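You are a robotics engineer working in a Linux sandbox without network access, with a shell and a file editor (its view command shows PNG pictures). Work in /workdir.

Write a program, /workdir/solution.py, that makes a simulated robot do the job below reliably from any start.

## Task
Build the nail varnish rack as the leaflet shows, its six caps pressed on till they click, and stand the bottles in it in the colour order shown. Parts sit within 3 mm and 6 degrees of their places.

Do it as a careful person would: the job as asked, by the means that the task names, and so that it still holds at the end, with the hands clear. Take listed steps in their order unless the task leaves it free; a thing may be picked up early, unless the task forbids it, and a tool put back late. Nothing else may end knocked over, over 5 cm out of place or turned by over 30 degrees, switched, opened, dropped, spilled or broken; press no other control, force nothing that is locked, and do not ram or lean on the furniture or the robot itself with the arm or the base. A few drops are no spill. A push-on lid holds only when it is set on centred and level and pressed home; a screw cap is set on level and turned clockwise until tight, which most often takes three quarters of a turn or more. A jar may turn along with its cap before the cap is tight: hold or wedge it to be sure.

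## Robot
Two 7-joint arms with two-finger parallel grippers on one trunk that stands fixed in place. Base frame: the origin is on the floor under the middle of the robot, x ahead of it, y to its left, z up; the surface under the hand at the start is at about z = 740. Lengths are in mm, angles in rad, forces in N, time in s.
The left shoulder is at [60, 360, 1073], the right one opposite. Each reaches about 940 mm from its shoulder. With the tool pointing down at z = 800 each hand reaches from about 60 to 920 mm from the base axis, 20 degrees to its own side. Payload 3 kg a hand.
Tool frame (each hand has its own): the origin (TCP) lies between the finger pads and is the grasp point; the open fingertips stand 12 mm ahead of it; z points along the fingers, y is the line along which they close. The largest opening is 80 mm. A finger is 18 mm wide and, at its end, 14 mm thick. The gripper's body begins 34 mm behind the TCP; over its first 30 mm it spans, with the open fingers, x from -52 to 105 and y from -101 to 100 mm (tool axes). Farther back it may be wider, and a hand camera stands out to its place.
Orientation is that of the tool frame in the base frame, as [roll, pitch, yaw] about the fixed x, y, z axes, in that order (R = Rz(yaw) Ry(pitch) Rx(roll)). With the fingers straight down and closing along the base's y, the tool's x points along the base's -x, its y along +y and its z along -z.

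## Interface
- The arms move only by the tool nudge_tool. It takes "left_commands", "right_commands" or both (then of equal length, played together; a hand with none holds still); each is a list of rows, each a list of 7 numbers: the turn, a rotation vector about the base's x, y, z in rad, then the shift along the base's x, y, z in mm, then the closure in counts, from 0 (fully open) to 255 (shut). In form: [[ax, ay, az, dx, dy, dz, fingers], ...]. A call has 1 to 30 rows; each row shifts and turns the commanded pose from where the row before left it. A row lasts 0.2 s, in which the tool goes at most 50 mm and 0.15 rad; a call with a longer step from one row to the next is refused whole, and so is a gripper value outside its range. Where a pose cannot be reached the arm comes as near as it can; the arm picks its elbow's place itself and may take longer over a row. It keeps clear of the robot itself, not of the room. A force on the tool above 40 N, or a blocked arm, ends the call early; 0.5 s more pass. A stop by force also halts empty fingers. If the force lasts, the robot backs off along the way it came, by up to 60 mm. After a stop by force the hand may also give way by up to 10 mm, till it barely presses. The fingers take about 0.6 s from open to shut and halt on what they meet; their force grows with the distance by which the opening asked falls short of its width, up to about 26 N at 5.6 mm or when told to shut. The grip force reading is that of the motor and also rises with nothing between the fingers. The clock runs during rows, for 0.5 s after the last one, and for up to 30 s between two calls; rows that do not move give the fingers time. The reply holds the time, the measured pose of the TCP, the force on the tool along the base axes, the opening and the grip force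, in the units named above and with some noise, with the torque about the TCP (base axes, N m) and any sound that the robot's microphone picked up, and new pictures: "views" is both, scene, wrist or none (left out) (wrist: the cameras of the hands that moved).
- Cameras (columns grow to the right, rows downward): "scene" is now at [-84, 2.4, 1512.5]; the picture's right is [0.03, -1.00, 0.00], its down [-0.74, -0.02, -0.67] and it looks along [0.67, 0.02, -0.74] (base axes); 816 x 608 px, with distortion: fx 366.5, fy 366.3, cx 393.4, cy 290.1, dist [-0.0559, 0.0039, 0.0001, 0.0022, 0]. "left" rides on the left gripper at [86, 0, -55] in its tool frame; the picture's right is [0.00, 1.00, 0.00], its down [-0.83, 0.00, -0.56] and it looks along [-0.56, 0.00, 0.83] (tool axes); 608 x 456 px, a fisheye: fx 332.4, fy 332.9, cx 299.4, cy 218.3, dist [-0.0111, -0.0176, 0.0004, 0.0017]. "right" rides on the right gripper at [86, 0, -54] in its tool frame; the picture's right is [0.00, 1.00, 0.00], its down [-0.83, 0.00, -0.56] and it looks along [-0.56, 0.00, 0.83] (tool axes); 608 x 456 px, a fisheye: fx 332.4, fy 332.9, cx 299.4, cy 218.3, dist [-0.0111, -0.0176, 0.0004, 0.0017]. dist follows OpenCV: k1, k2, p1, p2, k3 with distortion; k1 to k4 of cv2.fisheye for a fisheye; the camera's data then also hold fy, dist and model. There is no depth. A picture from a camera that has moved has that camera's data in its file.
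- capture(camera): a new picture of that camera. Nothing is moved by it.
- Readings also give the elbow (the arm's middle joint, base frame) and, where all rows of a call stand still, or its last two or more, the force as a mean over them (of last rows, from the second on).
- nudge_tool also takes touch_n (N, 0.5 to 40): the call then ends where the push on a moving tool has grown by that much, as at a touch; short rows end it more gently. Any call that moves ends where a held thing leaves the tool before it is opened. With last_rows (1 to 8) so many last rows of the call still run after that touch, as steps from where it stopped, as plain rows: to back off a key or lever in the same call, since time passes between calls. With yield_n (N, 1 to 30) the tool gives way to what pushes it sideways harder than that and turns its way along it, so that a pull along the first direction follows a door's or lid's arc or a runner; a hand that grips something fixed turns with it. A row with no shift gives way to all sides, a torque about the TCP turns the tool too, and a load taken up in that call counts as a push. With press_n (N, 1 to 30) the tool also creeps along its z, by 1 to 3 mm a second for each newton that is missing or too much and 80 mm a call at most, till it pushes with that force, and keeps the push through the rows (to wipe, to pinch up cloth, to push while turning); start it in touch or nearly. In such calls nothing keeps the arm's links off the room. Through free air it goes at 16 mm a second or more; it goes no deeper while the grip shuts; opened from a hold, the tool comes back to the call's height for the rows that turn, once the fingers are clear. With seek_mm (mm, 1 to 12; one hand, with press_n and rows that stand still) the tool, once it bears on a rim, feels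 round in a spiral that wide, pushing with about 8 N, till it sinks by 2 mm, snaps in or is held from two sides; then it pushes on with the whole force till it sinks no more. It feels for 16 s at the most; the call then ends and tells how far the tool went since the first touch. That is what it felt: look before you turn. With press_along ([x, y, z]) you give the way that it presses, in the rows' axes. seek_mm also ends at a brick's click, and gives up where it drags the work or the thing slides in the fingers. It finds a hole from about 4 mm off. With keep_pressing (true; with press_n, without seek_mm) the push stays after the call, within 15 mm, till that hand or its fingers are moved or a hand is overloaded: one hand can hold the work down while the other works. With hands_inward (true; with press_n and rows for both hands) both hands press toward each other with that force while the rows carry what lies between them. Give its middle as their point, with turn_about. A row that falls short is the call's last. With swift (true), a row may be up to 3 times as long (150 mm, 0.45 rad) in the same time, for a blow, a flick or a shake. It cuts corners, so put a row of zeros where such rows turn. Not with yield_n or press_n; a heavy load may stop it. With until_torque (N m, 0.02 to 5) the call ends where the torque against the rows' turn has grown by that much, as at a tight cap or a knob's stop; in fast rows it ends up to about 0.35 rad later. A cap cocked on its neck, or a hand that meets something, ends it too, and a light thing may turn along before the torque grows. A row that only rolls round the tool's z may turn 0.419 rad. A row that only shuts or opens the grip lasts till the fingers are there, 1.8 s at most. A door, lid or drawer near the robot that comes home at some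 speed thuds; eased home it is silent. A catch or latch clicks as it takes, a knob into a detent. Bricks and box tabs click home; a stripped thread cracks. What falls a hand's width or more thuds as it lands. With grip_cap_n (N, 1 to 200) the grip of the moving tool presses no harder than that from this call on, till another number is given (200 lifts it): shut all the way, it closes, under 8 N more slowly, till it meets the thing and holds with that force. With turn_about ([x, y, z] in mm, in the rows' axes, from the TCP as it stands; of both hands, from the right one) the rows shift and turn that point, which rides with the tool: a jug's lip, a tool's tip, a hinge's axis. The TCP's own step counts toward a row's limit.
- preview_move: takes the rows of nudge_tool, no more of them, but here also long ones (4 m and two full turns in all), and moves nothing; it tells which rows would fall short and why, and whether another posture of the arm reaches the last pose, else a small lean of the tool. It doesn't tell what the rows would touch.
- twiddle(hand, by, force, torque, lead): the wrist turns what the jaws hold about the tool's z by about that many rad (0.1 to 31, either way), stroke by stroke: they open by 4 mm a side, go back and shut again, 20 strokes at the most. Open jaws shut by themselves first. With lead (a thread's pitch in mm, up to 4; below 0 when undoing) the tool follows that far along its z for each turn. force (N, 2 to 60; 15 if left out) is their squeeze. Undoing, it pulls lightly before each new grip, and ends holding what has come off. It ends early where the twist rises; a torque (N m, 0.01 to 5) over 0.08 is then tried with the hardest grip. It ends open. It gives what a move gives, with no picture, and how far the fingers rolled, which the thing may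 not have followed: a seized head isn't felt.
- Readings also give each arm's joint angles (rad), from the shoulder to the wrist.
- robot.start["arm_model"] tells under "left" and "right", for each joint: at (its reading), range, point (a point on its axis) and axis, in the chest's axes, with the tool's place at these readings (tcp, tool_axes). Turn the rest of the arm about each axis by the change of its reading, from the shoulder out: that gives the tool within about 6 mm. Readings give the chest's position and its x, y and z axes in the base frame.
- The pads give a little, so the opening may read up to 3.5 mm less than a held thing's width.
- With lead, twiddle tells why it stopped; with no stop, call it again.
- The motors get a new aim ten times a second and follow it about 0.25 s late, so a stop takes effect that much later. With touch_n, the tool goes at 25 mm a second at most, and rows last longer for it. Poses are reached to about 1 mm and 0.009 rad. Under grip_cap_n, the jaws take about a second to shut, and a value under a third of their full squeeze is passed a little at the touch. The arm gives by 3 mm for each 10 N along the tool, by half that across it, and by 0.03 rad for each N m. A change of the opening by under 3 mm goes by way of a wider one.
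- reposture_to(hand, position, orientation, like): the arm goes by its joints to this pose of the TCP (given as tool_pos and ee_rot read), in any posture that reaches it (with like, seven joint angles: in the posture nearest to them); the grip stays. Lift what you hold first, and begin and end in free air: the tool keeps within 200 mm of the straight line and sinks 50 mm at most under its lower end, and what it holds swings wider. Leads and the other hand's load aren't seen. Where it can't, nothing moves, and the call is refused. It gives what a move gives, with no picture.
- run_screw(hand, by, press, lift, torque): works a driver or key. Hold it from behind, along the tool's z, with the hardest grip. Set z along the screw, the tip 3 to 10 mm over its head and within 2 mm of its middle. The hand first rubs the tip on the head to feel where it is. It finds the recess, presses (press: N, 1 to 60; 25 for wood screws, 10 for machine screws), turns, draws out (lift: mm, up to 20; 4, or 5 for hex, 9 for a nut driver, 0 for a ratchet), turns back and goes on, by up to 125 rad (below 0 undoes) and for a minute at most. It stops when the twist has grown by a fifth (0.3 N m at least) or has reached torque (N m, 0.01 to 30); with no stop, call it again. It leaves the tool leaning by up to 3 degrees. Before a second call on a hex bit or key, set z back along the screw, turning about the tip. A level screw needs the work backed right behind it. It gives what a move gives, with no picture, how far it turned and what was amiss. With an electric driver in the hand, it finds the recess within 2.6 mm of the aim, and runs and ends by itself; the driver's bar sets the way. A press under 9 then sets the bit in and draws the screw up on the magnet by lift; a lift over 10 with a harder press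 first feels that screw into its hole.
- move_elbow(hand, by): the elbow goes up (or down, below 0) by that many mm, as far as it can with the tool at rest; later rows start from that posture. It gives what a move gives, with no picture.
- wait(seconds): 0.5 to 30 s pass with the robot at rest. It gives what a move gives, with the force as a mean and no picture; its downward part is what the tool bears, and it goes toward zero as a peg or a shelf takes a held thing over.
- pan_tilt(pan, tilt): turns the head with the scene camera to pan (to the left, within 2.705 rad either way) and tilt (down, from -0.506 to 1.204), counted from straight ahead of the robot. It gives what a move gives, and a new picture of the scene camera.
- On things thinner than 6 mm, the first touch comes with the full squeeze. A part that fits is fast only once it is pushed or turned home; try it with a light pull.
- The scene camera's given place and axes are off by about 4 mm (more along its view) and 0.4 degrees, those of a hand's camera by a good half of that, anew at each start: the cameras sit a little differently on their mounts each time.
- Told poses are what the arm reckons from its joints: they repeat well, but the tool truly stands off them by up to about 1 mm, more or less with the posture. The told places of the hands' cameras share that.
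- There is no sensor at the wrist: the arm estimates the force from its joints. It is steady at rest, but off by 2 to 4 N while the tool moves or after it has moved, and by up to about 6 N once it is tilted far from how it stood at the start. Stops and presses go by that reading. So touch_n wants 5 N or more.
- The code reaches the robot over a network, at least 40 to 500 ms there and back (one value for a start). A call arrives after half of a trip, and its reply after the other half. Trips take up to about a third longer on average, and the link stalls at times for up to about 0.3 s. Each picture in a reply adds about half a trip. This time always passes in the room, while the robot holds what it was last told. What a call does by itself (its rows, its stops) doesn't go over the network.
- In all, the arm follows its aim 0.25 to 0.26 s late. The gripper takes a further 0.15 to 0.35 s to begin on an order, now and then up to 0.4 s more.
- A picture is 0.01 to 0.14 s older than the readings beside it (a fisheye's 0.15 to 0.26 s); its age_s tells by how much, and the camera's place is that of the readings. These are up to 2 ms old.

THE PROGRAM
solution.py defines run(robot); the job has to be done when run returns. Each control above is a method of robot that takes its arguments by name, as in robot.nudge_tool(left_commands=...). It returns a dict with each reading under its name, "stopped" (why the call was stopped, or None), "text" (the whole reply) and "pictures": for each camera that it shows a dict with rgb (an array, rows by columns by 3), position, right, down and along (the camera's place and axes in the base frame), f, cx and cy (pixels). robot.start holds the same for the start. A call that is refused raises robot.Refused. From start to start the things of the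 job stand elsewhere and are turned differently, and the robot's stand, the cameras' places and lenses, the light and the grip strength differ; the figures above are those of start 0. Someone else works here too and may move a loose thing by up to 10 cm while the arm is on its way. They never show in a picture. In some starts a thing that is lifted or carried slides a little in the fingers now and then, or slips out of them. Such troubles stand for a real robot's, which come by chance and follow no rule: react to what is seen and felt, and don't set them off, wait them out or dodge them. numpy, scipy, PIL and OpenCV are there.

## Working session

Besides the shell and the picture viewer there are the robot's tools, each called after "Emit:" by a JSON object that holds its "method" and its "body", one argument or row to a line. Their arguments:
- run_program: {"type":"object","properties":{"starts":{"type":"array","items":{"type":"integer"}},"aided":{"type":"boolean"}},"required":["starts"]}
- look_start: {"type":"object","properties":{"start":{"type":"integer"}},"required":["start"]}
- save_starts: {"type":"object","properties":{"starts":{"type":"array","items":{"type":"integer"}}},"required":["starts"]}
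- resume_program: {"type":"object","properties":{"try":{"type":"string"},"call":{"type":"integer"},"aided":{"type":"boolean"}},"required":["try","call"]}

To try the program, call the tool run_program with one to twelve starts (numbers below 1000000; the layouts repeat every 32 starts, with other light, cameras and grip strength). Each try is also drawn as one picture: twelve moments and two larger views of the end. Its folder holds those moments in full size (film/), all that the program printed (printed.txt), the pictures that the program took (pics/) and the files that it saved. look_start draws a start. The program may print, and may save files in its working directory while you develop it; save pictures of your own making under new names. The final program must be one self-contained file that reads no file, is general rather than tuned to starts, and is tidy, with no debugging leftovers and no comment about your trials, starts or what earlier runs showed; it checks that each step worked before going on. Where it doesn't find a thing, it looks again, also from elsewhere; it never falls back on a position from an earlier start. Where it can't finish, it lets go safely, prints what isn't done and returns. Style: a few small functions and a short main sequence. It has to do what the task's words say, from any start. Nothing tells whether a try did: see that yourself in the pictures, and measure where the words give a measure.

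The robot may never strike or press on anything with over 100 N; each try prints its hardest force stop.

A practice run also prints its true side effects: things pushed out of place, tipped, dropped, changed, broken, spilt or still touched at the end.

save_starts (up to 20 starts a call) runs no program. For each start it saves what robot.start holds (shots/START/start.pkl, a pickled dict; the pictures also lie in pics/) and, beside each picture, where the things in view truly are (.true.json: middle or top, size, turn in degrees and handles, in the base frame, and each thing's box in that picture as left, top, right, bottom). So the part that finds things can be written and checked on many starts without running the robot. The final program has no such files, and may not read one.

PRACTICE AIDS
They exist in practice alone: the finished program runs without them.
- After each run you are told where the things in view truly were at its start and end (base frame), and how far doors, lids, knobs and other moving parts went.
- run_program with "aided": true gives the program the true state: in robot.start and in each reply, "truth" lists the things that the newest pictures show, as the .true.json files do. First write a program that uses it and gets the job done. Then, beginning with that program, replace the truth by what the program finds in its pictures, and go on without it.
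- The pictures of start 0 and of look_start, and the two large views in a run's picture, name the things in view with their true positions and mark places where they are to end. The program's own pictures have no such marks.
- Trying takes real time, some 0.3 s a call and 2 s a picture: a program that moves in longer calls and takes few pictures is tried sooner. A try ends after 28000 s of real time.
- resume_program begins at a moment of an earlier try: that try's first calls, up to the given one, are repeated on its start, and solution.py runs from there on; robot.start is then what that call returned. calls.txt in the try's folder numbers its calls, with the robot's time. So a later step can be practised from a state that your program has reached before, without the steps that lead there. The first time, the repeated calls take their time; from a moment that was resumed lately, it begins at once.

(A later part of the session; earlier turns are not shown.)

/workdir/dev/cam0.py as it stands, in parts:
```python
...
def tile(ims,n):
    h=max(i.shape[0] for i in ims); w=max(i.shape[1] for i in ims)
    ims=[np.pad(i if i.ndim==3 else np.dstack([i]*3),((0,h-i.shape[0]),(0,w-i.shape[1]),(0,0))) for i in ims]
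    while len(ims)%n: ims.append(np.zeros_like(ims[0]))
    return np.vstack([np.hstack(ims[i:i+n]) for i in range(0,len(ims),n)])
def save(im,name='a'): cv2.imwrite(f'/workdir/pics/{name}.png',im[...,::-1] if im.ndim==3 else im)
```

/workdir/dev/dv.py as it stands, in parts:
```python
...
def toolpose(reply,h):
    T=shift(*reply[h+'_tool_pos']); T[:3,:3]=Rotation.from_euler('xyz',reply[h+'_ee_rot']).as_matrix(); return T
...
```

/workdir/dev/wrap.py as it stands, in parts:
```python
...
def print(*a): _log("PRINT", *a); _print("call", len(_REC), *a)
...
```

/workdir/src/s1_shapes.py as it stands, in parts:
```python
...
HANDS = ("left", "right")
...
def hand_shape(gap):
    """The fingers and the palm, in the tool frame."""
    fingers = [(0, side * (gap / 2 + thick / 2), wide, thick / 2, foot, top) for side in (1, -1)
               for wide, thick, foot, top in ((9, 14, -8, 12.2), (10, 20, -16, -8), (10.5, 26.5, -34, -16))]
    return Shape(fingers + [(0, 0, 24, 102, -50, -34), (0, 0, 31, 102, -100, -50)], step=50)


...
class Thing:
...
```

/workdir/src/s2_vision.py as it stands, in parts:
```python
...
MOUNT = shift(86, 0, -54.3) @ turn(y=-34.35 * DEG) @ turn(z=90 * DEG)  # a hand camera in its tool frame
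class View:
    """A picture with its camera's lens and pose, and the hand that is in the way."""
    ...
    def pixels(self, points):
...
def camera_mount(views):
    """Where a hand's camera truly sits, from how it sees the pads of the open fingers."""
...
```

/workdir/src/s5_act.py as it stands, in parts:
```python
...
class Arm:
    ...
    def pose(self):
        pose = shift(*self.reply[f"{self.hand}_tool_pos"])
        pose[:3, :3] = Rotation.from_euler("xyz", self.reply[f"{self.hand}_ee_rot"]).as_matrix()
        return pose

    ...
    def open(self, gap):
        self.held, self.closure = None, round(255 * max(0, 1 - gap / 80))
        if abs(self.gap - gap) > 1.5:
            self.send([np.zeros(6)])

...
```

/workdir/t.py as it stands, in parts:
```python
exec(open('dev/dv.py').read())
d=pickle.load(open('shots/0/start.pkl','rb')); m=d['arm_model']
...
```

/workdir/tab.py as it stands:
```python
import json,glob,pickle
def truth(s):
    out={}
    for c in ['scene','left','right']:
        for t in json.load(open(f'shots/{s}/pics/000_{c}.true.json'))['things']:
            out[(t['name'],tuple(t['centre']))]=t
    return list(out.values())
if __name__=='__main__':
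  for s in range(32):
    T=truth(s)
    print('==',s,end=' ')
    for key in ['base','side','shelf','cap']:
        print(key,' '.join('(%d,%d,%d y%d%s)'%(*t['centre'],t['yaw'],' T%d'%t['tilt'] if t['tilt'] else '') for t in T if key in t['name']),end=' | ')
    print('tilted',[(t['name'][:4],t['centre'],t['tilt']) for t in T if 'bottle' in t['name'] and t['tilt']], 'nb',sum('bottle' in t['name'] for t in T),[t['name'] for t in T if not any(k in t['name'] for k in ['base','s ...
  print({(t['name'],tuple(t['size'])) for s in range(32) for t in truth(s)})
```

```bash
cd /workdir; awk '$1<=175' runs/010_start84/log.txt | cut -c1-330 | head -90
```

```text
0 survey 
3   fit find_mat mat 1 share 0.72 [7.6 0.2 -0.0] [0.0 0.0 0.0] at [666.6 -77.8 740.0] 
20   fit find_mat mat 1 share 0.63 [3.1 1.9 -0.0] [-0.0 0.0 -0.1] at [668.1 -79.1 740.0] 
20   survey 21: shelf [721 186 752] 0.78; shelf [640 186 751] 0.79; shelf [476  33 749] T3 0.75; side [ 689 -227  797] 0.64; side [ 688 -274  797] 0.69; red bottle [ 472 -266  777] 0.73; orange bottle [ 922 -344  777] 0.72; yellow bottle [ 569 -273  783] 0.75; green bottle [ 872 -374  754] T90 0.66; teal bottle [ 705 -450  782] 
20 transfer gold cap right relay cost 4.1 w16 [794.0 -23.9 761.3] tilt 20 yaw 0 -> [436.4 237.2 755.9] tilt 20 yaw 60
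22   fit examine gold cap 1 share 0.59 [-0.9 -0.7 -0.2] [0.0 -0.0 0.0] at [796.3 -24.6 745.2] ERR [41.3 -345.6 5.2] tilt 0/0
22   fit examine gold cap 1 share 0.59 [-0.1 -0.2 0.0] [0.0 -0.0 0.0] at [796.3 -24.8 745.2] ERR [41.3 -345.8 5.2] tilt 0/0
29   fit aim gold cap 1 share 0.83 [0.6 -0.0 -1.4] [-0.0 -1.3 0.0] at [437.2 239.7 762.0] ERR [-317.8 -81.5 22.0] tilt 1/0
32   lower short 0.0 off [0.8 0.5] F [-1.7 2.0 2.6] gap 15.0
35   fit examine gold cap 1 share 0.63 [0.2 0.1 -0.1] [0.0 0.0 0.0] at [439.0 240.6 739.9] ERR [-316.0 -80.4 -0.1] tilt 0/0
35   fit examine gold cap 1 share 0.63 [0.0 0.0 -0.0] [0.0 0.0 0.0] at [439.0 240.6 739.9] ERR [-316.0 -80.4 -0.1] tilt 0/0
35 transfer side right SEAT cost 3.8 w10 [721.4 -273.5 825.0] tilt 0 yaw -0 -> [722.9 13.4 835.4] tilt 0 yaw -0
38   fit examine side 1 share 0.76 [0.0 0.0 -0.0] [0.0 -0.0 -0.0] at [688.5 -273.4 745.0] ERR [0.4 0.5 -1.0] tilt 0/0 yaw -0.0
38   fit examine side 1 share 0.71 [0.0 -0.0 0.0] [0.0 -0.0 0.0] at [688.5 -273.5 745.0] ERR [0.4 0.5 -1.0] tilt 0/0 yaw -0.0
45   fit aim side 1 share 0.66 [0.3 0.1 -0.3] [-0.2 0.0 0.0] at [689.8 14.4 782.0] ERR [-0.3 -0.0 -1.0] tilt 0/0 yaw -0.2
45   fit aim base 1 share 0.62 [-2.7 -0.5 0.4] [-0.0 -0.0 0.0] at [687.1 -74.8 745.5] ERR [-0.9 0.2 -0.5] tilt 0/0 yaw -0.0
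47   lower short -0.2 off [0.7 -0.1] F [2.7 0.4 0.0] gap 9.8
50   fit transfer side 2 share 0.68 [0.3 0.4 0.1] [-0.0 -0.0 0.1] at [687.5 13.6 755.9] ERR [0.4 0.4 -0.1] tilt 0/0 yaw +0.1
50   fit transfer side 1 share 0.76 [0.2 0.0 -0.7] [-0.3 -0.1 -0.2] at [687.7 13.3 755.3] ERR [0.6 0.4 -0.7] tilt 0/0 yaw -0.1
50 transfer side right SEAT cost 3.0 w10 [721.6 -227.5 824.8] tilt 0 yaw -0 -> [720.6 -162.7 835.4] tilt 0 yaw 0
53   fit examine side 1 share 0.73 [-0.3 0.0 0.1] [0.0 -0.1 -0.0] at [688.5 -227.5 744.8] ERR [0.4 0.6 -1.2] tilt 0/0 yaw -0.2
53   fit examine side 1 share 0.71 [-0.1 0.0 -0.0] [0.0 -0.0 0.0] at [688.4 -227.5 744.8] ERR [0.3 0.6 -1.2] tilt 0/0 yaw -0.2
60   fit aim side 1 share 0.69 [0.1 -0.1 -0.5] [0.0 -0.2 -0.0] at [686.9 -162.6 782.8] ERR [-0.3 0.3 -0.2] tilt 0/0 yaw +0.2
60   fit aim base 2 share 0.59 [0.5 -0.3 -0.5] [-0.0 -0.0 0.1] at [688.1 -74.7 745.2] ERR [0.0 0.2 -0.8] tilt 0/0 yaw +0.2
62     > nudge_tool ['stopped in row 7 (right hand): the force on the tool changed by as much as was asked; the commanded pose now l']
62   lower short 11.1 off [0.8 -0.2] F [1.5 0.5 -1.9] gap 9.8
65   fit aim side 1 share 0.66 [0.0 0.1 -0.0] [-0.1 0.1 0.1] at [688.2 -162.6 782.1] ERR [0.4 0.2 -0.9] tilt 0/0 yaw +0.2
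65   fit aim base 2 share 0.57 [-0.4 0.3 -0.2] [-0.0 -0.0 -0.1] at [687.7 -74.5 745.0] ERR [-0.3 0.5 -1.0] tilt 0/0 yaw +0.1
68     > nudge_tool ['stopped in row 11 (right hand): the force on the tool changed by as much as was asked; the commanded pose now ']
68   lower short 0.7 off [0.1 -0.2] F [2.1 1.2 0.4] gap 9.8
71   fit transfer side 3 share 0.66 [0.2 0.0 -0.2] [-0.0 -0.0 0.0] at [688.1 -162.5 754.6] ERR [0.0 0.4 -1.4] tilt 0/0 yaw +0.1
71   fit transfer side 1 share 0.70 [-0.2 0.0 0.5] [-0.2 0.0 -0.0] at [687.9 -162.6 755.0] ERR [-0.2 0.4 -1.0] tilt 0/0 yaw +0.1
71 transfer shelf left SEAT cost 3.1 w44 [475.4 32.7 756.8] tilt 2 yaw -45 -> [641.9 -74.7 794.7] tilt -0 yaw -90
74   fit examine shelf 1 share 0.75 [-0.4 -0.3 0.6] [-0.3 0.1 -0.0] at [475.7 32.4 743.4] ERR [0.4 0.4 -1.1] tilt 3/3 yaw -0.2
74   fit examine shelf 1 share 0.85 [0.0 -0.1 -0.0] [-0.0 -0.0 0.0] at [475.7 32.4 743.4] ERR [0.4 0.4 -1.1] tilt 3/3 yaw -0.2
81   fit aim shelf 1 share 0.79 [0.1 -0.0 0.2] [0.3 0.0 -0.5] at [641.9 -75.5 817.8] ERR [0.9 0.5 -0.7] tilt 0/1 yaw -0.4
81   fit aim base 3 share 0.63 [-1.0 0.4 -0.3] [-0.0 -0.0 0.0] at [686.9 -74.1 744.5] ERR [-1.1 0.9 -1.5] tilt 0/0 yaw +0.1
84     > nudge_tool ['stopped in row 15 (left hand): the force on the tool changed by as much as was asked; the commanded pose now l']
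84   lower short 0.6 off [0.3 -0.3] F [0.4 -2.0 0.9] gap 43.8
87   fit transfer shelf 4 share 0.54 [0.6 -0.3 1.0] [-0.0 -0.0 0.1] at [641.5 -74.6 781.5] ERR [0.4 0.4 -0.0] tilt 0/0 yaw +0.2
87   fit transfer shelf 1 share 0.85 [-0.2 -0.4 -0.5] [-0.5 0.2 -0.3] at [641.2 -75.0 781.0] ERR [0.2 0.0 -0.5] tilt 0/0 yaw -0.0
87 transfer shelf left SEAT cost 3.1 w44 [639.7 186.1 759.0] tilt 0 yaw -90 -> [687.4 -74.5 823.6] tilt -0 yaw -90
90   fit examine shelf 1 share 0.62 [0.0 0.3 -0.7] [0.1 -0.0 -0.0] at [639.8 186.4 744.2] ERR [-26.2 13.3 -1.3] tilt 0/0 yaw -0.9
90   fit examine shelf 1 share 0.08 [0.2 5.3 -0.0] [0.0 -0.0 1.0] at [640.0 191.6 744.2] ERR [-26.0 18.6 -1.3] tilt 0/0 yaw +0.1
90 PRINT TROUBLE the shelf isn't where it was
92 survey 
110   survey 21: shelf [721 186 752] 0.78; red bottle [ 472 -266  777] 0.73; orange bottle [ 922 -345  777] 0.72; yellow bottle [ 569 -273  783] 0.75; green bottle [ 871 -375  754] T90 0.66; teal bottle [ 704 -450  783] 0.88; blue bottle [ 791 -314  783] 0.78; purple bottle [ 492 -165  777] 0.74; pink bottle [ 771 -392  783] 0.8
110 transfer gold cap left relay cost 3.0 w16 [797.4 209.2 760.0] tilt -0 yaw -15 -> [478.0 0.0 754.0] tilt 0 yaw -45
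113   fit examine gold cap 1 share 0.65 [1.2 0.9 -0.4] [-0.0 0.0 0.0] at [798.6 210.0 745.6] ERR [43.6 -111.0 5.6] tilt 0/0
113   fit examine gold cap 1 share 0.80 [-0.1 0.0 0.0] [-0.0 0.0 0.0] at [798.6 210.1 745.6] ERR [43.6 -110.9 5.6] tilt 0/0
120   fit aim gold cap 1 share 0.67 [1.7 -0.1 0.3] [0.0 0.7 -0.0] at [476.2 0.9 759.0] ERR [-278.7 -320.2 19.0] tilt 1/0
122   lower short -0.4 off [0.3 -0.7] F [1.5 0.3 0.7] gap 15.0
125   fit examine gold cap 1 share 0.72 [-0.1 0.2 -0.1] [-0.0 0.0 0.0] at [478.2 -0.5 739.9] ERR [-276.8 -321.5 -0.1] tilt 0/0
125   fit examine gold cap 1 share 0.72 [0.0 -0.0 -0.0] [-0.0 0.0 -0.0] at [478.2 -0.5 739.9] ERR [-276.8 -321.5 -0.1] tilt 0/0
125 transfer gold cap left relay cost 4.1 w16 [756.5 321.2 755.9] tilt 0 yaw -90 -> [358.0 -180.0 756.5] tilt 0 yaw -60
128   fit examine gold cap 1 share 0.58 [0.1 0.0 0.0] [-0.0 0.0 0.0] at [756.4 321.2 739.4] ERR [1.5 0.3 -0.6] tilt 1/0
128   fit examine gold cap 1 share 0.70 [-1.8 0.3 -0.0] [-0.0 -0.0 0.0] at [754.5 321.5 739.4] ERR [-0.3 0.5 -0.6] tilt 1/0
135   fit aim gold cap 1 share 0.71 [1.1 0.0 -1.0] [-0.0 -0.8 -0.0] at [358.4 -179.1 761.3] ERR [0.4 1.0 0.3] tilt 1/1
137     > nudge_tool ['stopped in row 9 (left hand): the force on the tool changed by as much as was asked; the commanded pose now li']
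137   lower short 0.4 off [0.5 -0.0] F [0.3 -1.9 1.1] gap 15.0
140   fit examine gold cap 1 share 0.52 [0.2 -1.3 -0.0] [-0.0 0.0 -0.0] at [358.7 -181.4 740.0] ERR [0.7 -0.4 -0.0] tilt 0/0
140   fit examine gold cap 1 share 0.53 [-0.0 0.0 -0.0] [-0.0 0.0 0.0] at [358.6 -181.4 740.0] ERR [0.6 -0.4 -0.0] tilt 0/0
140 transfer gold cap left relay cost 3.0 w16 [592.2 250.3 759.0] tilt 0 yaw -15 -> [428.0 110.0 754.0] tilt 0 yaw -30
144   fit examine gold cap 1 share 0.70 [0.2 0.3 -0.5] [0.0 0.0 0.0] at [592.4 250.6 744.4] ERR [234.4 431.6 4.4] tilt 0/0
144   fit examine gold cap 1 share 0.74 [-0.3 0.1 0.0] [0.0 0.0 0.0] at [592.1 250.7 744.5] ERR [234.1 431.7 4.5] tilt 0/0
151   fit aim gold cap 1 share 0.69 [1.6 -0.0 -1.6] [-0.0 0.3 -0.0] at [426.9 110.5 762.2] ERR [68.9 291.4 22.2] tilt 0/0
153     > nudge_tool ['stopped in row 9 (left hand): the force on the tool changed by as much as was asked; the commanded pose now li']
153   lower short 0.0 off [0.0 1.0] F [0.3 -0.9 0.0] gap 15.0
156   fit examine gold cap 1 share 0.71 [0.8 -0.4 -0.1] [-0.0 0.0 0.0] at [428.8 110.6 739.9] ERR [70.8 291.6 -0.1] tilt 0/0
156   fit examine gold cap 1 share 0.71 [0.0 -0.0 -0.0] [-0.0 0.0 0.0] at [428.8 110.6 739.9] ERR [70.8 291.6 -0.1] tilt 0/0
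156 transfer gold cap right relay cost 3.0 w16 [562.9 208.6 759.9] tilt 0 yaw 45 -> [368.0 -50.0 754.0] tilt 0 yaw 45
159   fit examine gold cap 1 share 0.66 [0.2 -0.5 -0.4] [0.0 0.0 0.0] at [563.1 208.1 745.5] ERR [205.1 389.1 5.5] tilt 0/0
159   fit examine gold cap 1 share 0.75 [-0.1 -0.1 0.0] [0.0 0.0 0.0] at [563.0 208.0 745.5] ERR [205.0 389.0 5.5] tilt 0/0
166   fit aim gold cap 1 share 0.71 [0.8 -0.1 -1.6] [0.0 -1.4 -0.0] at [367.6 -51.3 761.6] ERR [9.5 129.6 21.6] tilt 1/0
168   lower short 0.2 off [0.8 -0.4] F [-0.8 -0.2 1.0] gap 15.0
171   fit examine gold cap 1 share 0.56 [0.4 0.2 -0.1] [0.0 0.0 0.0] at [369.2 -50.3 739.9] ERR [11.2 130.7 -0.1] tilt 0/0
171   fit examine gold cap 1 share 0.56 [0.0 0.0 -0.0] [0.0 0.0 0.0] at [369.2 -50.3 739.9] ERR [11.2 130.7 -0.1] tilt 0/0
171 transfer gold cap right relay cost 3.0 w16 [559.2 170.6 760.1] tilt 0 yaw 45 -> [548.0 110.0 760.0] tilt 0 yaw 45
174   fit examine gold cap 1 share 0.57 [-0.2 -0.2 -0.3] [-0.0 -0.0 -0.0] at [559.1 170.4 745.8] ERR [201.1 351.4 5.8] tilt 0/0
174   fit examine gold cap 1 share 0.65 [-0.2 -0.2 0.0] [-0.0 -0.0 -0.0] at [558.8 170.2 745.8] ERR [200.8 351.2 5.8] tilt 0/0
```

```bash
cd /workdir && grep -n "survey 2" runs/010_start84/log.txt | head -2 | cut -c1-1200; grep -E "^[0-9]+ (transfer|PRINT)" runs/010_start84/log.txt | cut -c1-140 | head -34
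```

```text
4:20   survey 21: shelf [721 186 752] 0.78; shelf [640 186 751] 0.79; shelf [476  33 749] T3 0.75; side [ 689 -227  797] 0.64; side [ 688 -274  797] 0.69; red bottle [ 472 -266  777] 0.73; orange bottle [ 922 -344  777] 0.72; yellow bottle [ 569 -273  783] 0.75; green bottle [ 872 -374  754] T90 0.66; teal bottle [ 705 -450  782] 0.88; blue bottle [ 791 -314  783] 0.78; purple bottle [ 491 -165  777] 0.74; pink bottle [ 771 -392  783] 0.81; white bottle [ 946 -164  777] 0.69; gold cap [798 210 753] 0.64; gold cap [592 251 752] 0.68; gold cap [563 209 753] 0.72; gold cap [560 171 753] 0.65; gold cap [797 -24 752] 0.63; gold cap [756 322 747] 0.75; base [690 -74 756] 0.67
47:110   survey 21: shelf [721 186 752] 0.78; red bottle [ 472 -266  777] 0.73; orange bottle [ 922 -345  777] 0.72; yellow bottle [ 569 -273  783] 0.75; green bottle [ 871 -375  754] T90 0.66; teal bottle [ 704 -450  783] 0.88; blue bottle [ 791 -314  783] 0.78; purple bottle [ 492 -165  777] 0.74; pink bottle [ 771 -392  783] 0.81; white bottle [ 945 -164  777] 0.69; gold cap [797 209 753] 0.64; gold cap [592 250 752] 0.68; gold cap [563 209 753] 0.72; gold cap [559 171 753] 0.65; gold cap [441 241 747] 0.63; gold cap [756 321 746] 0.75; shelf [667 173 752] 0.72; base [688 -75 755] 0.67
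20 transfer gold cap right relay cost 4.1 w16 [794.0 -23.9 761.3] tilt 20 yaw 0 -> [436.4 237.2 755.9] tilt 20 yaw 60
35 transfer side right SEAT cost 3.8 w10 [721.4 -273.5 825.0] tilt 0 yaw -0 -> [722.9 13.4 835.4] tilt 0 yaw -0
50 transfer side right SEAT cost 3.0 w10 [721.6 -227.5 824.8] tilt 0 yaw -0 -> [720.6 -162.7 835.4] tilt 0 yaw 0
71 transfer shelf left SEAT cost 3.1 w44 [475.4 32.7 756.8] tilt 2 yaw -45 -> [641.9 -74.7 794.7] tilt -0 yaw -90
87 transfer shelf left SEAT cost 3.1 w44 [639.7 186.1 759.0] tilt 0 yaw -90 -> [687.4 -74.5 823.6] tilt -0 yaw -90
90 PRINT TROUBLE the shelf isn't where it was
110 transfer gold cap left relay cost 3.0 w16 [797.4 209.2 760.0] tilt -0 yaw -15 -> [478.0 0.0 754.0] tilt 0 yaw -45
125 transfer gold cap left relay cost 4.1 w16 [756.5 321.2 755.9] tilt 0 yaw -90 -> [358.0 -180.0 756.5] tilt 0 yaw -60
140 transfer gold cap left relay cost 3.0 w16 [592.2 250.3 759.0] tilt 0 yaw -15 -> [428.0 110.0 754.0] tilt 0 yaw -30
156 transfer gold cap right relay cost 3.0 w16 [562.9 208.6 759.9] tilt 0 yaw 45 -> [368.0 -50.0 754.0] tilt 0 yaw 45
171 transfer gold cap right relay cost 3.0 w16 [559.2 170.6 760.1] tilt 0 yaw 45 -> [548.0 110.0 760.0] tilt 0 yaw 45
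187 transfer gold cap right relay cost 3.0 w16 [547.9 110.0 760.1] tilt -0 yaw 45 -> [548.0 110.0 760.0] tilt 0 yaw 45
202 transfer gold cap right relay cost 3.0 w16 [548.2 110.3 760.1] tilt -0 yaw 45 -> [548.0 110.0 760.0] tilt 0 yaw 45
218 transfer gold cap right relay cost 3.0 w16 [548.2 109.6 760.1] tilt -0 yaw 45 -> [548.0 110.0 760.0] tilt 0 yaw 45
233 transfer gold cap right relay cost 3.0 w16 [549.2 110.0 760.1] tilt -0 yaw 45 -> [548.0 110.0 760.0] tilt 0 yaw 45
248 transfer gold cap right relay cost 3.0 w16 [548.4 110.0 760.1] tilt -0 yaw 45 -> [548.0 110.0 760.0] tilt 0 yaw 45
263 transfer gold cap right relay cost 3.0 w16 [547.9 109.8 760.1] tilt -0 yaw 45 -> [548.0 110.0 760.0] tilt 0 yaw 45
278 transfer gold cap right relay cost 3.0 w16 [548.4 109.3 760.1] tilt -0 yaw 45 -> [548.0 110.0 760.0] tilt 0 yaw 45
293 transfer gold cap right relay cost 3.0 w16 [548.4 109.4 760.1] tilt -0 yaw 45 -> [548.0 110.0 760.0] tilt 0 yaw 45
309 transfer gold cap right relay cost 3.0 w16 [547.2 110.7 760.1] tilt -0 yaw 45 -> [548.0 110.0 760.0] tilt 0 yaw 45
324 transfer gold cap right relay cost 3.0 w16 [548.4 109.8 760.1] tilt -0 yaw 45 -> [548.0 110.0 760.0] tilt 0 yaw 45
339 transfer gold cap right relay cost 3.0 w16 [547.5 109.2 760.1] tilt -0 yaw 45 -> [548.0 110.0 760.0] tilt 0 yaw 45
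355 transfer gold cap right relay cost 3.0 w16 [547.9 110.2 760.0] tilt -0 yaw 45 -> [548.0 110.0 760.0] tilt 0 yaw 45
370 transfer gold cap right relay cost 3.0 w16 [548.0 110.1 760.1] tilt -0 yaw 45 -> [548.0 110.0 760.0] tilt 0 yaw 45
385 transfer gold cap right relay cost 3.0 w16 [548.5 110.0 760.2] tilt -0 yaw 45 -> [548.0 110.0 760.0] tilt 0 yaw 45
401 transfer gold cap right relay cost 3.0 w16 [548.5 110.8 760.1] tilt -0 yaw 45 -> [548.0 110.0 760.0] tilt 0 yaw 45
416 transfer gold cap right relay cost 3.0 w16 [547.7 109.6 760.1] tilt -0 yaw 45 -> [548.0 110.0 760.0] tilt 0 yaw 45
432 transfer gold cap right relay cost 3.0 w16 [546.8 109.5 760.1] tilt -0 yaw 45 -> [548.0 110.0 760.0] tilt 0 yaw 45
448 transfer gold cap right relay cost 3.0 w16 [547.5 109.9 760.1] tilt -0 yaw 45 -> [548.0 110.0 760.0] tilt 0 yaw 45
464 transfer gold cap left SEAT cost 3.0 w16 [358.6 -181.4 754.0] tilt 0 yaw -60 -> [642.0 13.2 807.3] tilt 0 yaw -15
483 transfer gold cap right SEAT cost 3.0 w16 [369.2 -50.3 753.9] tilt 0 yaw 45 -> [641.9 -162.5 808.1] tilt 0 yaw 15
503 transfer gold cap left SEAT cost 3.0 w16 [440.9 241.0 753.5] tilt -0 yaw -15 -> [687.4 13.1 836.1] tilt 0 yaw -15
525 transfer gold cap right SEAT cost 3.0 w16 [478.2 -0.5 753.9] tilt -0 yaw 45 -> [688.6 -162.3 835.6] tilt 0 yaw 15
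545 transfer gold cap left SEAT cost 3.0 w16 [547.6 109.5 760.1] tilt 0 yaw -30 -> [733.5 13.2 864.3] tilt 0 yaw -30
```

```bash
cd /workdir && awk '$1>=20 && $1<=34' runs/010_start70/log.txt | cut -c1-250 | tail -n +3; echo; grep -E "survey [0-9]" runs/010_start74/log.txt | head -2 | grep -o "gold.*"; awk '$1>=205 && $1<=260' runs/010_start74/log.txt | cut -c1-170; echo;  grep -E "survey [0-9]" runs/010_start87/log.txt | head -2 | grep -o "gold.*"; grep -E "^[0-9]+ (transfer|PRINT)" runs/010_start87/log.txt | cut -c1-140
```

```text
20 transfer green bottle left relay cost 4.8 w18 [844.8 37.1 796.8] tilt 30 yaw -15 -> [458.0 -390.0 797.0] tilt 30 yaw -60
23   fit examine green bottle 1 share 0.65 [0.1 -0.3 0.5] [-0.0 -0.0 -0.0] at [844.9 36.8 740.2] ERR [-0.1 0.8 0.0] tilt 0/0
23   fit examine green bottle 1 share 0.66 [0.7 -0.3 -0.1] [-0.0 -0.0 -0.0] at [845.6 36.5 740.1] ERR [0.6 0.5 -0.1] tilt 0/0
29     > nudge_tool ['left hand out of reach, approached as far as the arm can: row 20 (row 20: the arm would meet the other arm; sh']
30     > nudge_tool ['left hand out of reach, approached as far as the arm can: row 1 (row 1: the arm would meet the other arm; shor']
31   fit aim green bottle 1 share 0.30 [-0.5 0.2 0.2] [-0.1 0.2 0.1] at [502.1 -339.8 841.8] ERR [0.5 -0.4 14.6] tilt 1/1
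31 PRINT TROUBLE the green bottle has shifted in the fingers
32     > nudge_tool ['left hand out of reach, approached as far as the arm can: row 1 (row 1: the arm would meet the other arm; shor']
34     > nudge_tool ['stopped in row 11 (left hand): the force on the tool changed by as much as was asked; the commanded pose now l']

gold cap [608 158 753] 0.62; gold cap [805 287 753] 0.64; gold cap [823 413 750] T3 0.57; gold cap [746 493 747] 0.77; gold cap [730 420 747] T6 0.54; gold cap [829  49 746] 0.74; base [689  25 756] 0.69
gold cap [824 413 749] T6 0.57; gold cap [477  16 748] 0.54; white bottle [996 547 755] T90 0.32; base [689  25 757] 0.69
206   fit transfer gold cap 10 share 0.64 [0.1 -0.4 -0.2] [-0.0 0.0 0.1] at [689.6 -63.2 822.3] ERR [-39.4 -484.2 81.3] tilt 0/86
206   fit transfer gold cap 1 share 0.57 [-0.3 -0.1 -0.0] [0.1 0.1 -0.0] at [689.3 -63.3 822.3] ERR [-39.7 -484.3 81.3] tilt 0/86
206 transfer gold cap left SEAT cost 3.6 w16 [729.3 419.7 756.9] tilt -3 yaw -90 -> [735.3 112.8 867.0] tilt -0 yaw -15
209   fit examine gold cap 1 share 0.58 [-0.9 -0.5 1.2] [2.4 1.0 0.3] at [729.9 420.3 741.7] ERR [0.3 -1.3 0.7] tilt 7/86
209   fit examine gold cap 1 share 0.65 [-0.1 0.0 0.0] [0.0 0.0 0.1] at [729.8 420.4 741.7] ERR [0.2 -1.3 0.7] tilt 7/86
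216   fit aim gold cap 1 share 0.60 [-0.8 0.0 0.5] [0.0 0.7 -0.0] at [735.8 113.2 874.2] ERR [0.9 0.1 0.2] tilt 1/91
216   fit aim base 10 share 0.57 [0.2 0.2 -0.3] [-0.0 0.0 0.2] at [689.5 25.1 745.1] ERR [1.5 0.1 -0.9] tilt 0/0 yaw +0.3
218     > nudge_tool ['stopped in row 7 (left hand): the force on the tool changed by as much as was asked; the commanded pose now li']
218   lower short 10.4 off [0.2 -0.2] F [0.4 1.1 1.5] gap 14.9
221   fit aim gold cap 1 share 0.62 [-0.2 0.0 0.1] [0.0 0.1 -0.0] at [735.3 112.9 873.6] ERR [1.3 -0.1 -0.4] tilt 0/92
221   fit aim base 10 share 0.58 [-0.2 0.1 -0.1] [-0.0 0.0 -0.3] at [689.3 25.2 745.1] ERR [1.3 0.2 -0.9] tilt 0/0 yaw +0.1
223     > nudge_tool ['stopped in row 7 (left hand): the force on the tool changed by as much as was asked; the commanded pose now li']
223   lower short 10.4 off [0.2 -0.7] F [0.6 1.3 1.0] gap 14.9
224     > nudge_tool ['the left tool went since the first touch: [-3.8, 0.9, -0.1]', 'heard: pop', 'stopped in row 2 (left hand): it sank and bears again, or is held from
225     > nudge_tool ['heard: snap']
227   fit aim gold cap 1 share 0.61 [0.1 -0.0 -0.1] [0.0 0.4 -0.0] at [735.6 112.9 873.5] ERR [1.6 -0.1 -0.5] tilt 0/93
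227   fit aim base 10 share 0.55 [0.1 -0.6 0.2] [0.0 -0.0 -0.0] at [689.4 24.7 745.3] ERR [1.4 -0.3 -0.7] tilt 0/0 yaw +0.1
230     > nudge_tool ['stopped in row 8 (left hand): the force on the tool changed by as much as was asked; the commanded pose now li']
230   lower short 10.3 off [0.1 -1.1] F [0.1 0.0 2.6] gap 14.9
231     > nudge_tool ['the left tool went since the first touch: [2.8, -0.7, 0.6]', 'heard: pop', 'stopped in row 2 (left hand): it sank and bears again, or is held from 
232     > nudge_tool ['heard: snap']
232 PRINT TROUBLE the gold cap won't go in
235     > nudge_tool ['stopped in row 15 (left hand): the force on the tool changed by as much as was asked; the commanded pose now l']
237 survey 
256   survey 21: red bottle [390 209 778] 0.79; orange bottle [ 793 -308  783] 0.77; yellow bottle [ 457 -110  777] 0.83; green bottle [ 800 -365  783] 0.76; teal bottle 
256 transfer gold cap left SEAT cost 3.0 w16 [476.7 15.6 755.2] tilt -0 yaw -45 -> [735.5 112.5 864.7] tilt -0 yaw -15
259   fit examine gold cap 1 share 0.37 [-0.2 -0.1 -0.1] [-0.0 -0.0 -0.0] at [476.5 15.5 741.1] ERR [-0.5 -4.5 0.1] tilt 0/90
259   fit examine gold cap 1 share 0.39 [0.7 3.1 0.0] [-0.0 0.0 0.0] at [477.2 18.6 741.1] ERR [0.2 -1.4 0.1] tilt 0/90
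259 PRINT TROUBLE the gold cap isn't where it was

gold cap [546  75 753] 0.70; gold cap [779 258 752] 0.68; gold cap [777 222 753] 0.73; gold cap [738 350 747] 0.83; gold cap [843 232 747] 0.48; gold cap [839 -33 746] 0.83; base [688 -75 757] 0.74
gold cap [779 258 752] 0.68; gold cap [777 222 753] 0.73; gold cap [843 233 748] 0.48; base [688 -74 756] 0.74
20 transfer red bottle right relay cost 18.1 w30 [865.2 -179.2 760.8] tilt 15 yaw 5 -> [431.0 14.0 761.6] tilt 15 yaw 45
36 transfer pink bottle right relay cost 14.1 w30 [870.8 -241.3 755.9] tilt -15 yaw 179 -> [352.1 -214.9 756.8] tilt -15 yaw 45
53 transfer gold cap right relay cost 5.1 w16 [836.4 -34.8 755.4] tilt 20 yaw 30 -> [455.4 317.2 755.9] tilt 20 yaw 60
69 transfer side right SEAT cost 3.8 w10 [721.3 -273.6 825.3] tilt -0 yaw -0 -> [721.0 13.4 835.4] tilt -0 yaw -0
85 transfer side right SEAT cost 3.0 w10 [721.4 -227.5 825.2] tilt 0 yaw -0 -> [720.3 -162.4 835.5] tilt -0 yaw -0
101 transfer shelf left SEAT cost 3.0 w44 [463.1 175.8 757.0] tilt 2 yaw 9 -> [641.8 -73.6 795.6] tilt 0 yaw -90
116 transfer shelf left SEAT cost 3.3 w44 [618.7 186.2 761.3] tilt -0 yaw -85 -> [687.6 -74.8 825.4] tilt 0 yaw -90
132 transfer shelf left SEAT cost 4.1 w44 [719.6 187.0 761.2] tilt 10 yaw -90 -> [733.4 -73.1 853.4] tilt 10 yaw -90
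147 transfer gold cap left SEAT cost 3.0 w16 [546.4 74.8 759.5] tilt -0 yaw -30 -> [642.3 13.8 808.5] tilt -0 yaw -0
166 transfer gold cap right SEAT cost 3.4 w16 [456.6 319.2 756.5] tilt 10 yaw 60 -> [640.4 -162.9 810.4] tilt 10 yaw 15
188 transfer gold cap left SEAT cost 3.0 w16 [737.7 349.6 753.7] tilt -0 yaw 0 -> [688.6 13.8 836.6] tilt -0 yaw -0
210 transfer gold cap left SEAT cost 4.1 w16 [777.7 260.8 761.4] tilt 20 yaw -60 -> [684.9 -162.4 838.2] tilt 20 yaw -0
213 PRINT TROUBLE the gold cap isn't where it was
233 transfer gold cap left SEAT cost 4.1 w16 [775.5 219.2 761.5] tilt 20 yaw 60 -> [684.6 -162.3 838.3] tilt 20 yaw -0
252 transfer gold cap left SEAT cost 3.0 w16 [779.2 257.9 759.3] tilt -0 yaw -15 -> [734.6 13.0 864.2] tilt -0 yaw -30
276 transfer gold cap left SEAT cost 8.8 w16 [834.2 233.3 757.5] tilt -40 yaw -180 -> [726.6 -163.3 867.2] tilt -40 yaw 180
304 PRINT TROUBLE the gold cap won't go in
332 transfer gold cap right SEAT cost 3.0 w16 [550.0 149.3 759.1] tilt -1 yaw 60 -> [736.2 -163.2 864.2] tilt -0 yaw 15
339 PRINT TROUBLE the gold cap slipped out of the fingers
362 transfer gold cap right SEAT cost 3.0 w16 [549.7 149.1 773.7] tilt -1 yaw 45 -> [736.3 -162.9 863.5] tilt -0 yaw 15
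364 PRINT TROUBLE the gold cap isn't where it was
385 transfer gold cap right SEAT cost 3.3 w16 [549.5 149.3 776.0] tilt -1 yaw 45 -> [736.6 -163.0 866.4] tilt -0 yaw 15
387 PRINT TROUBLE the gold cap isn't where it was
408 transfer gold cap right SEAT cost 3.0 w16 [549.8 149.3 773.1] tilt -1 yaw 45 -> [735.7 -163.1 864.7] tilt -0 yaw 15
410 PRINT TROUBLE the gold cap isn't where it was
```

```bash
cd /workdir && cat >> dev/dv.py <<'P'
_RUNS={}
def runviews(run):
    """call number -> View (with calibrated mounts), and the replies"""
    if run in _RUNS: return _RUNS[run]
    start,rec=pickle.load(open(f'/workdir/runs/{run}/rec.pkl','rb'))
    files=sorted(glob.glob(f'/workdir/runs/{run}/pics/*.png'),key=lambda f:int(os.path.basename(f).split('_')[0]))[3:]
    V={}
    for (n,(name,k,r)),f in zip([(i+1,c) for i,c in enumerate(rec) if c[0]=='capture'],files):
        h=k['camera']; p={**r['pictures'][h],'rgb':cv2.imread(f)[...,::-1].copy()}
        if h=='scene': V[n]=View(p); V[n].name=h; continue
        T=toolpose(r,h); V[n]=View(p,T@MOUNT,Thing('hand',pose=T,shape=hand_shape(round(r[h+'_finger_gap'])))); V[n].name=h
    c=f'/workdir/runs/{run}/mounts.pkl'
    if not os.path.exists(c): pickle.dump({h:camera_mount([v for v in V.values() if v.name==h][:4]) for h in HANDS},open(c,'wb'))
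    M=pickle.load(open(c,'rb'))
    for v in V.values():
        if v.hand: v.pose=v.hand.pose@M[v.name]
    _RUNS[run]=V,[start]+[r for _,_,r in rec]; return _RUNS[run]
def crop(view,point,mm=22,size=200,gamma=.8):
    u=view.pixels(np.array(point,float)); k=size/2/(mm*view.focal[0]/norm(view.eye-point))
    im=cv2.warpAffine(view.rgb,np.float32([[-k,0,size/2+k*u[0]],[0,-k,size/2+k*u[1]]]),(size,size),flags=cv2.INTER_CUBIC)
    return (255*(im/255.)**gamma).astype(np.uint8)
P
cat > /tmp/a.py <<'P'
exec(open('dev/dv.py').read())
import re
ims=[]
for run in ['010_start74','010_start87','010_start70']:
    V,R=runviews(run); seen=set()
    for l in open(f'runs/{run}/log.txt'):
        m=re.match(r'(\d+)   fit (examine|aim) gold cap.* at \[(.*?)\]',l)
        if m and int(m[1]) not in seen:
            n=int(m[1]); seen.add(n); im=crop(V[n],np.array(m[3].split(),float)+(0,0,7),20,130); cv2.putText(im,f'{run[-2:]}:{n}',(2,12),0,.4,(255,0,0)); ims.append(im)
save(tile(ims,11)) if save.__code__.co_argcount<3 else None
P
grep -n "def save" -A3 dev/cam0.py; python3 /tmp/a.py
```

```text
40:def save(im,name='a'): cv2.imwrite(f'/workdir/pics/{name}.png',im[...,::-1] if im.ndim==3 else im)Traceback (most recent call last):
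  File "/tmp/a.py", line 5, in <module>
    V,R=runviews(run); seen=set()
        ~~~~~~~~^^^^^
  File "<string>", line 45, in runviews
  File "<string>", line 9, in toolpose
KeyError: 'left_tool_pos'
```

```bash
cd /workdir && python3 - <<'P'
s=open('dev/dv.py').read()
s=s.replace("    V={}\n    for (n,(name","    V={}; last=start\n    for i,(a,b,r) in enumerate(rec): last={**last,**r}; rec[i]=(a,b,last)\n    for (n,(name")
open('dev/dv.py','w').write(s)
P
sed -i 's/^save(tile(ims,11)).*/save(tile(ims,11))/' /tmp/a.py; python3 /tmp/a.py
```

```text
(no output)
```

View /workdir/pics/a.png

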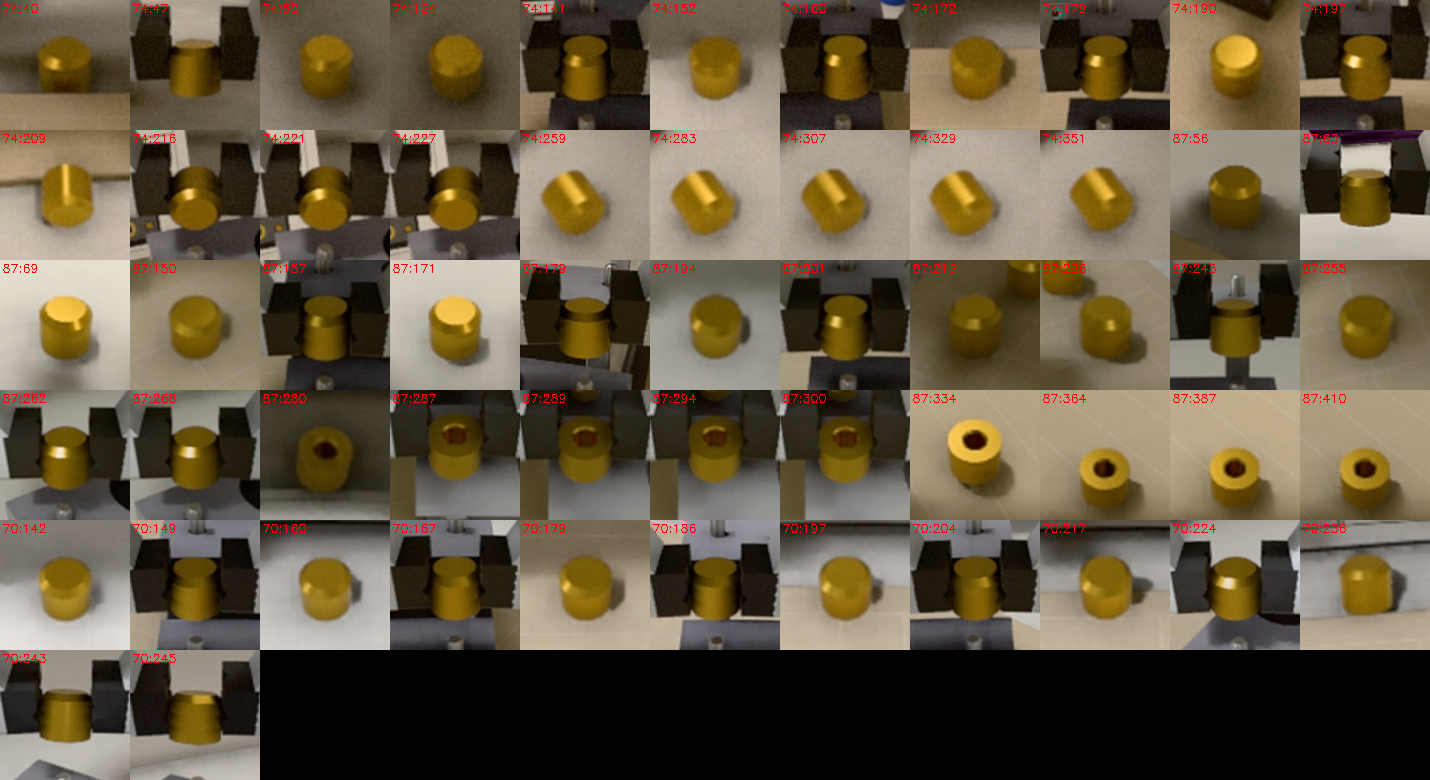

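```bash
cd /workdir && python3 - <<'P'
from tab import truth
for s in range(32):
    T=truth(s)
    f=lambda key:' '.join('(%d,%d,%d y%d%s)'%(*t['centre'],t['yaw'],' T%d'%t['tilt'] if t['tilt'] else '') for t in T if key in t['name'])
    print(s,f('base'),'| sides',f('side'),'| caps',sum('cap' in t['name'] for t in T))
P
```

```text
0 (688,75,757 y-90) | sides (688,-78,798 y-90) (688,-124,798 y-90) | caps 1
1 (648,-85,757 y167) | sides (688,-228,798 y-90) (688,-274,798 y-90) | caps 1
2 (688,-75,757 y-90) | sides (688,-228,798 y-90) (688,-274,798 y-90) | caps 1
3 (521,-27,757 y119) | sides (688,-178,798 y-90) (688,-224,798 y-90) | caps 1
4 (688,125,757 y-90) | sides (688,-28,798 y-90) (688,-74,798 y-90) | caps 1
5 (688,75,757 y-90) | sides (688,-78,798 y-90) (688,-124,798 y-90) | caps 1
6 (662,28,757 y125) | sides (688,-128,798 y-90) (688,-174,798 y-90) | caps 1
7 (612,54,757 y93) | sides (688,-78,798 y-90) (688,-124,798 y-90) | caps 1
8 (472,-102,756 y-98 T2) | sides (688,-228,798 y-90) (688,-274,798 y-90) | caps 1
9 (688,125,757 y-90) | sides (688,-28,798 y-90) (688,-74,798 y-90) | caps 1
10 (688,25,757 y-90) | sides (688,-128,798 y-90) (688,-174,798 y-90) | caps 1
11 (688,-75,757 y-90) | sides (688,-228,798 y-90) (688,-274,798 y-90) | caps 1
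12 (681,148,757 y95) | sides (683,-34,798 y-90) (683,-80,798 y-90) | caps 1
13 (688,125,757 y-90) | sides (688,-28,798 y-90) (688,-74,798 y-90) | caps 1
14 (688,25,757 y-90) | sides (688,-128,798 y-90) (688,-174,798 y-90) | caps 1
15 (694,39,757 y-89) | sides (697,-114,798 y-89) (698,-160,798 y-89) | caps 1
16 (783,60,757 y-91) | sides (738,-78,798 y-90) (738,-124,798 y-90) | caps 1
17 (520,-55,757 y9) | sides (688,-228,798 y-90) (688,-274,798 y-90) | caps 1
18 (598,-63,757 y159) | sides (688,-228,798 y-90) (688,-274,798 y-90) | caps 1
19 (756,-51,757 y-9) | sides (738,-178,798 y-90) (738,-224,798 y-90) | caps 1
20 (688,-75,757 y-90) | sides (688,-228,798 y-90) (688,-274,798 y-90) | caps 1
21 (730,57,757 y95) | sides (738,-78,798 y-90) (738,-124,798 y-90) | caps 1
22 (688,75,757 y-90) | sides (688,-78,798 y-90) (688,-124,798 y-90) | caps 1
23 (688,-75,757 y-90) | sides (688,-228,798 y-90) (688,-274,798 y-90) | caps 1
24 (828,36,757 y-3 T3) | sides (688,-78,798 y-90) (688,-124,798 y-90) | caps 1
25 (853,-11,756 y-3 T2) | sides (688,-128,798 y-90) (688,-174,798 y-90) | caps 1
26 (653,-161,757 y-87) | sides (688,-328,798 y-90) (688,-374,798 y-90) | caps 1
27 (688,25,757 y-90) | sides (688,-128,798 y-90) (688,-174,798 y-90) | caps 1
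28 (580,17,757 y98) | sides (688,-128,798 y-90) (688,-174,798 y-90) | caps 1
29 (464,-10,756 y9 T2) | sides (690,-85,798 y-89) (691,-131,798 y-89) | caps 1
30 (688,-25,757 y-90) | sides (688,-178,798 y-90) (688,-224,798 y-90) | caps 1
31 (688,-75,757 y-90) | sides (688,-228,798 y-90) (688,-274,798 y-90) | caps 1
```

```bash
cd /workdir && ls runs/010_start70/film; python3 -c "
import cv2; im=cv2.imread('runs/010_start70/film.png'); print(im.shape)"
```

```text
00_0s.png
01_23s.png
02_81s.png
03_104s.png
04_138s.png
05_175s.png
06_236s.png
07_294s.png
08_364s.png
09_459s.png
10_604s.png
11_738s.png
(1000, 1280, 3)
```

View /workdir/runs/010_start70/film.png

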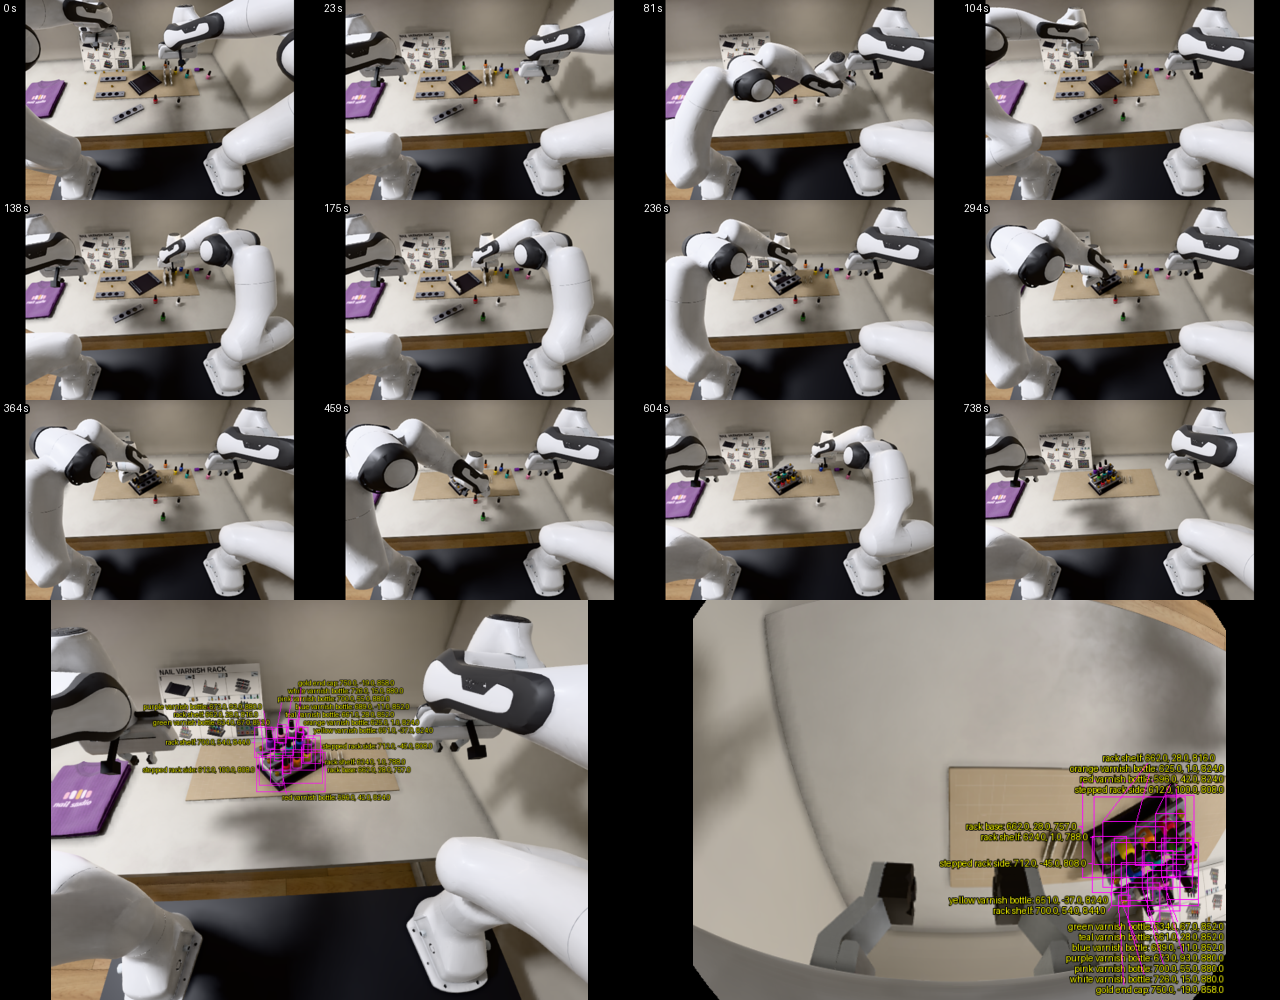

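```bash
cd /workdir && cat > /tmp/a.py <<'P'
exec(open('dev/dv.py').read())
ims=[]
for run,p in [('010_start74',(688,25,755)),('010_start70',(662,28,755))]:
    V,R=runviews(run)
    vs=sorted([v for n,v in V.items() if 3<n<=20],key=lambda v:norm(v.eye-p))[:4]
    ims+=[crop(v,p,150,330,.5) for v in vs]
save(tile(ims,4))
P
python3 /tmp/a.py
```

```text
(no output)
```

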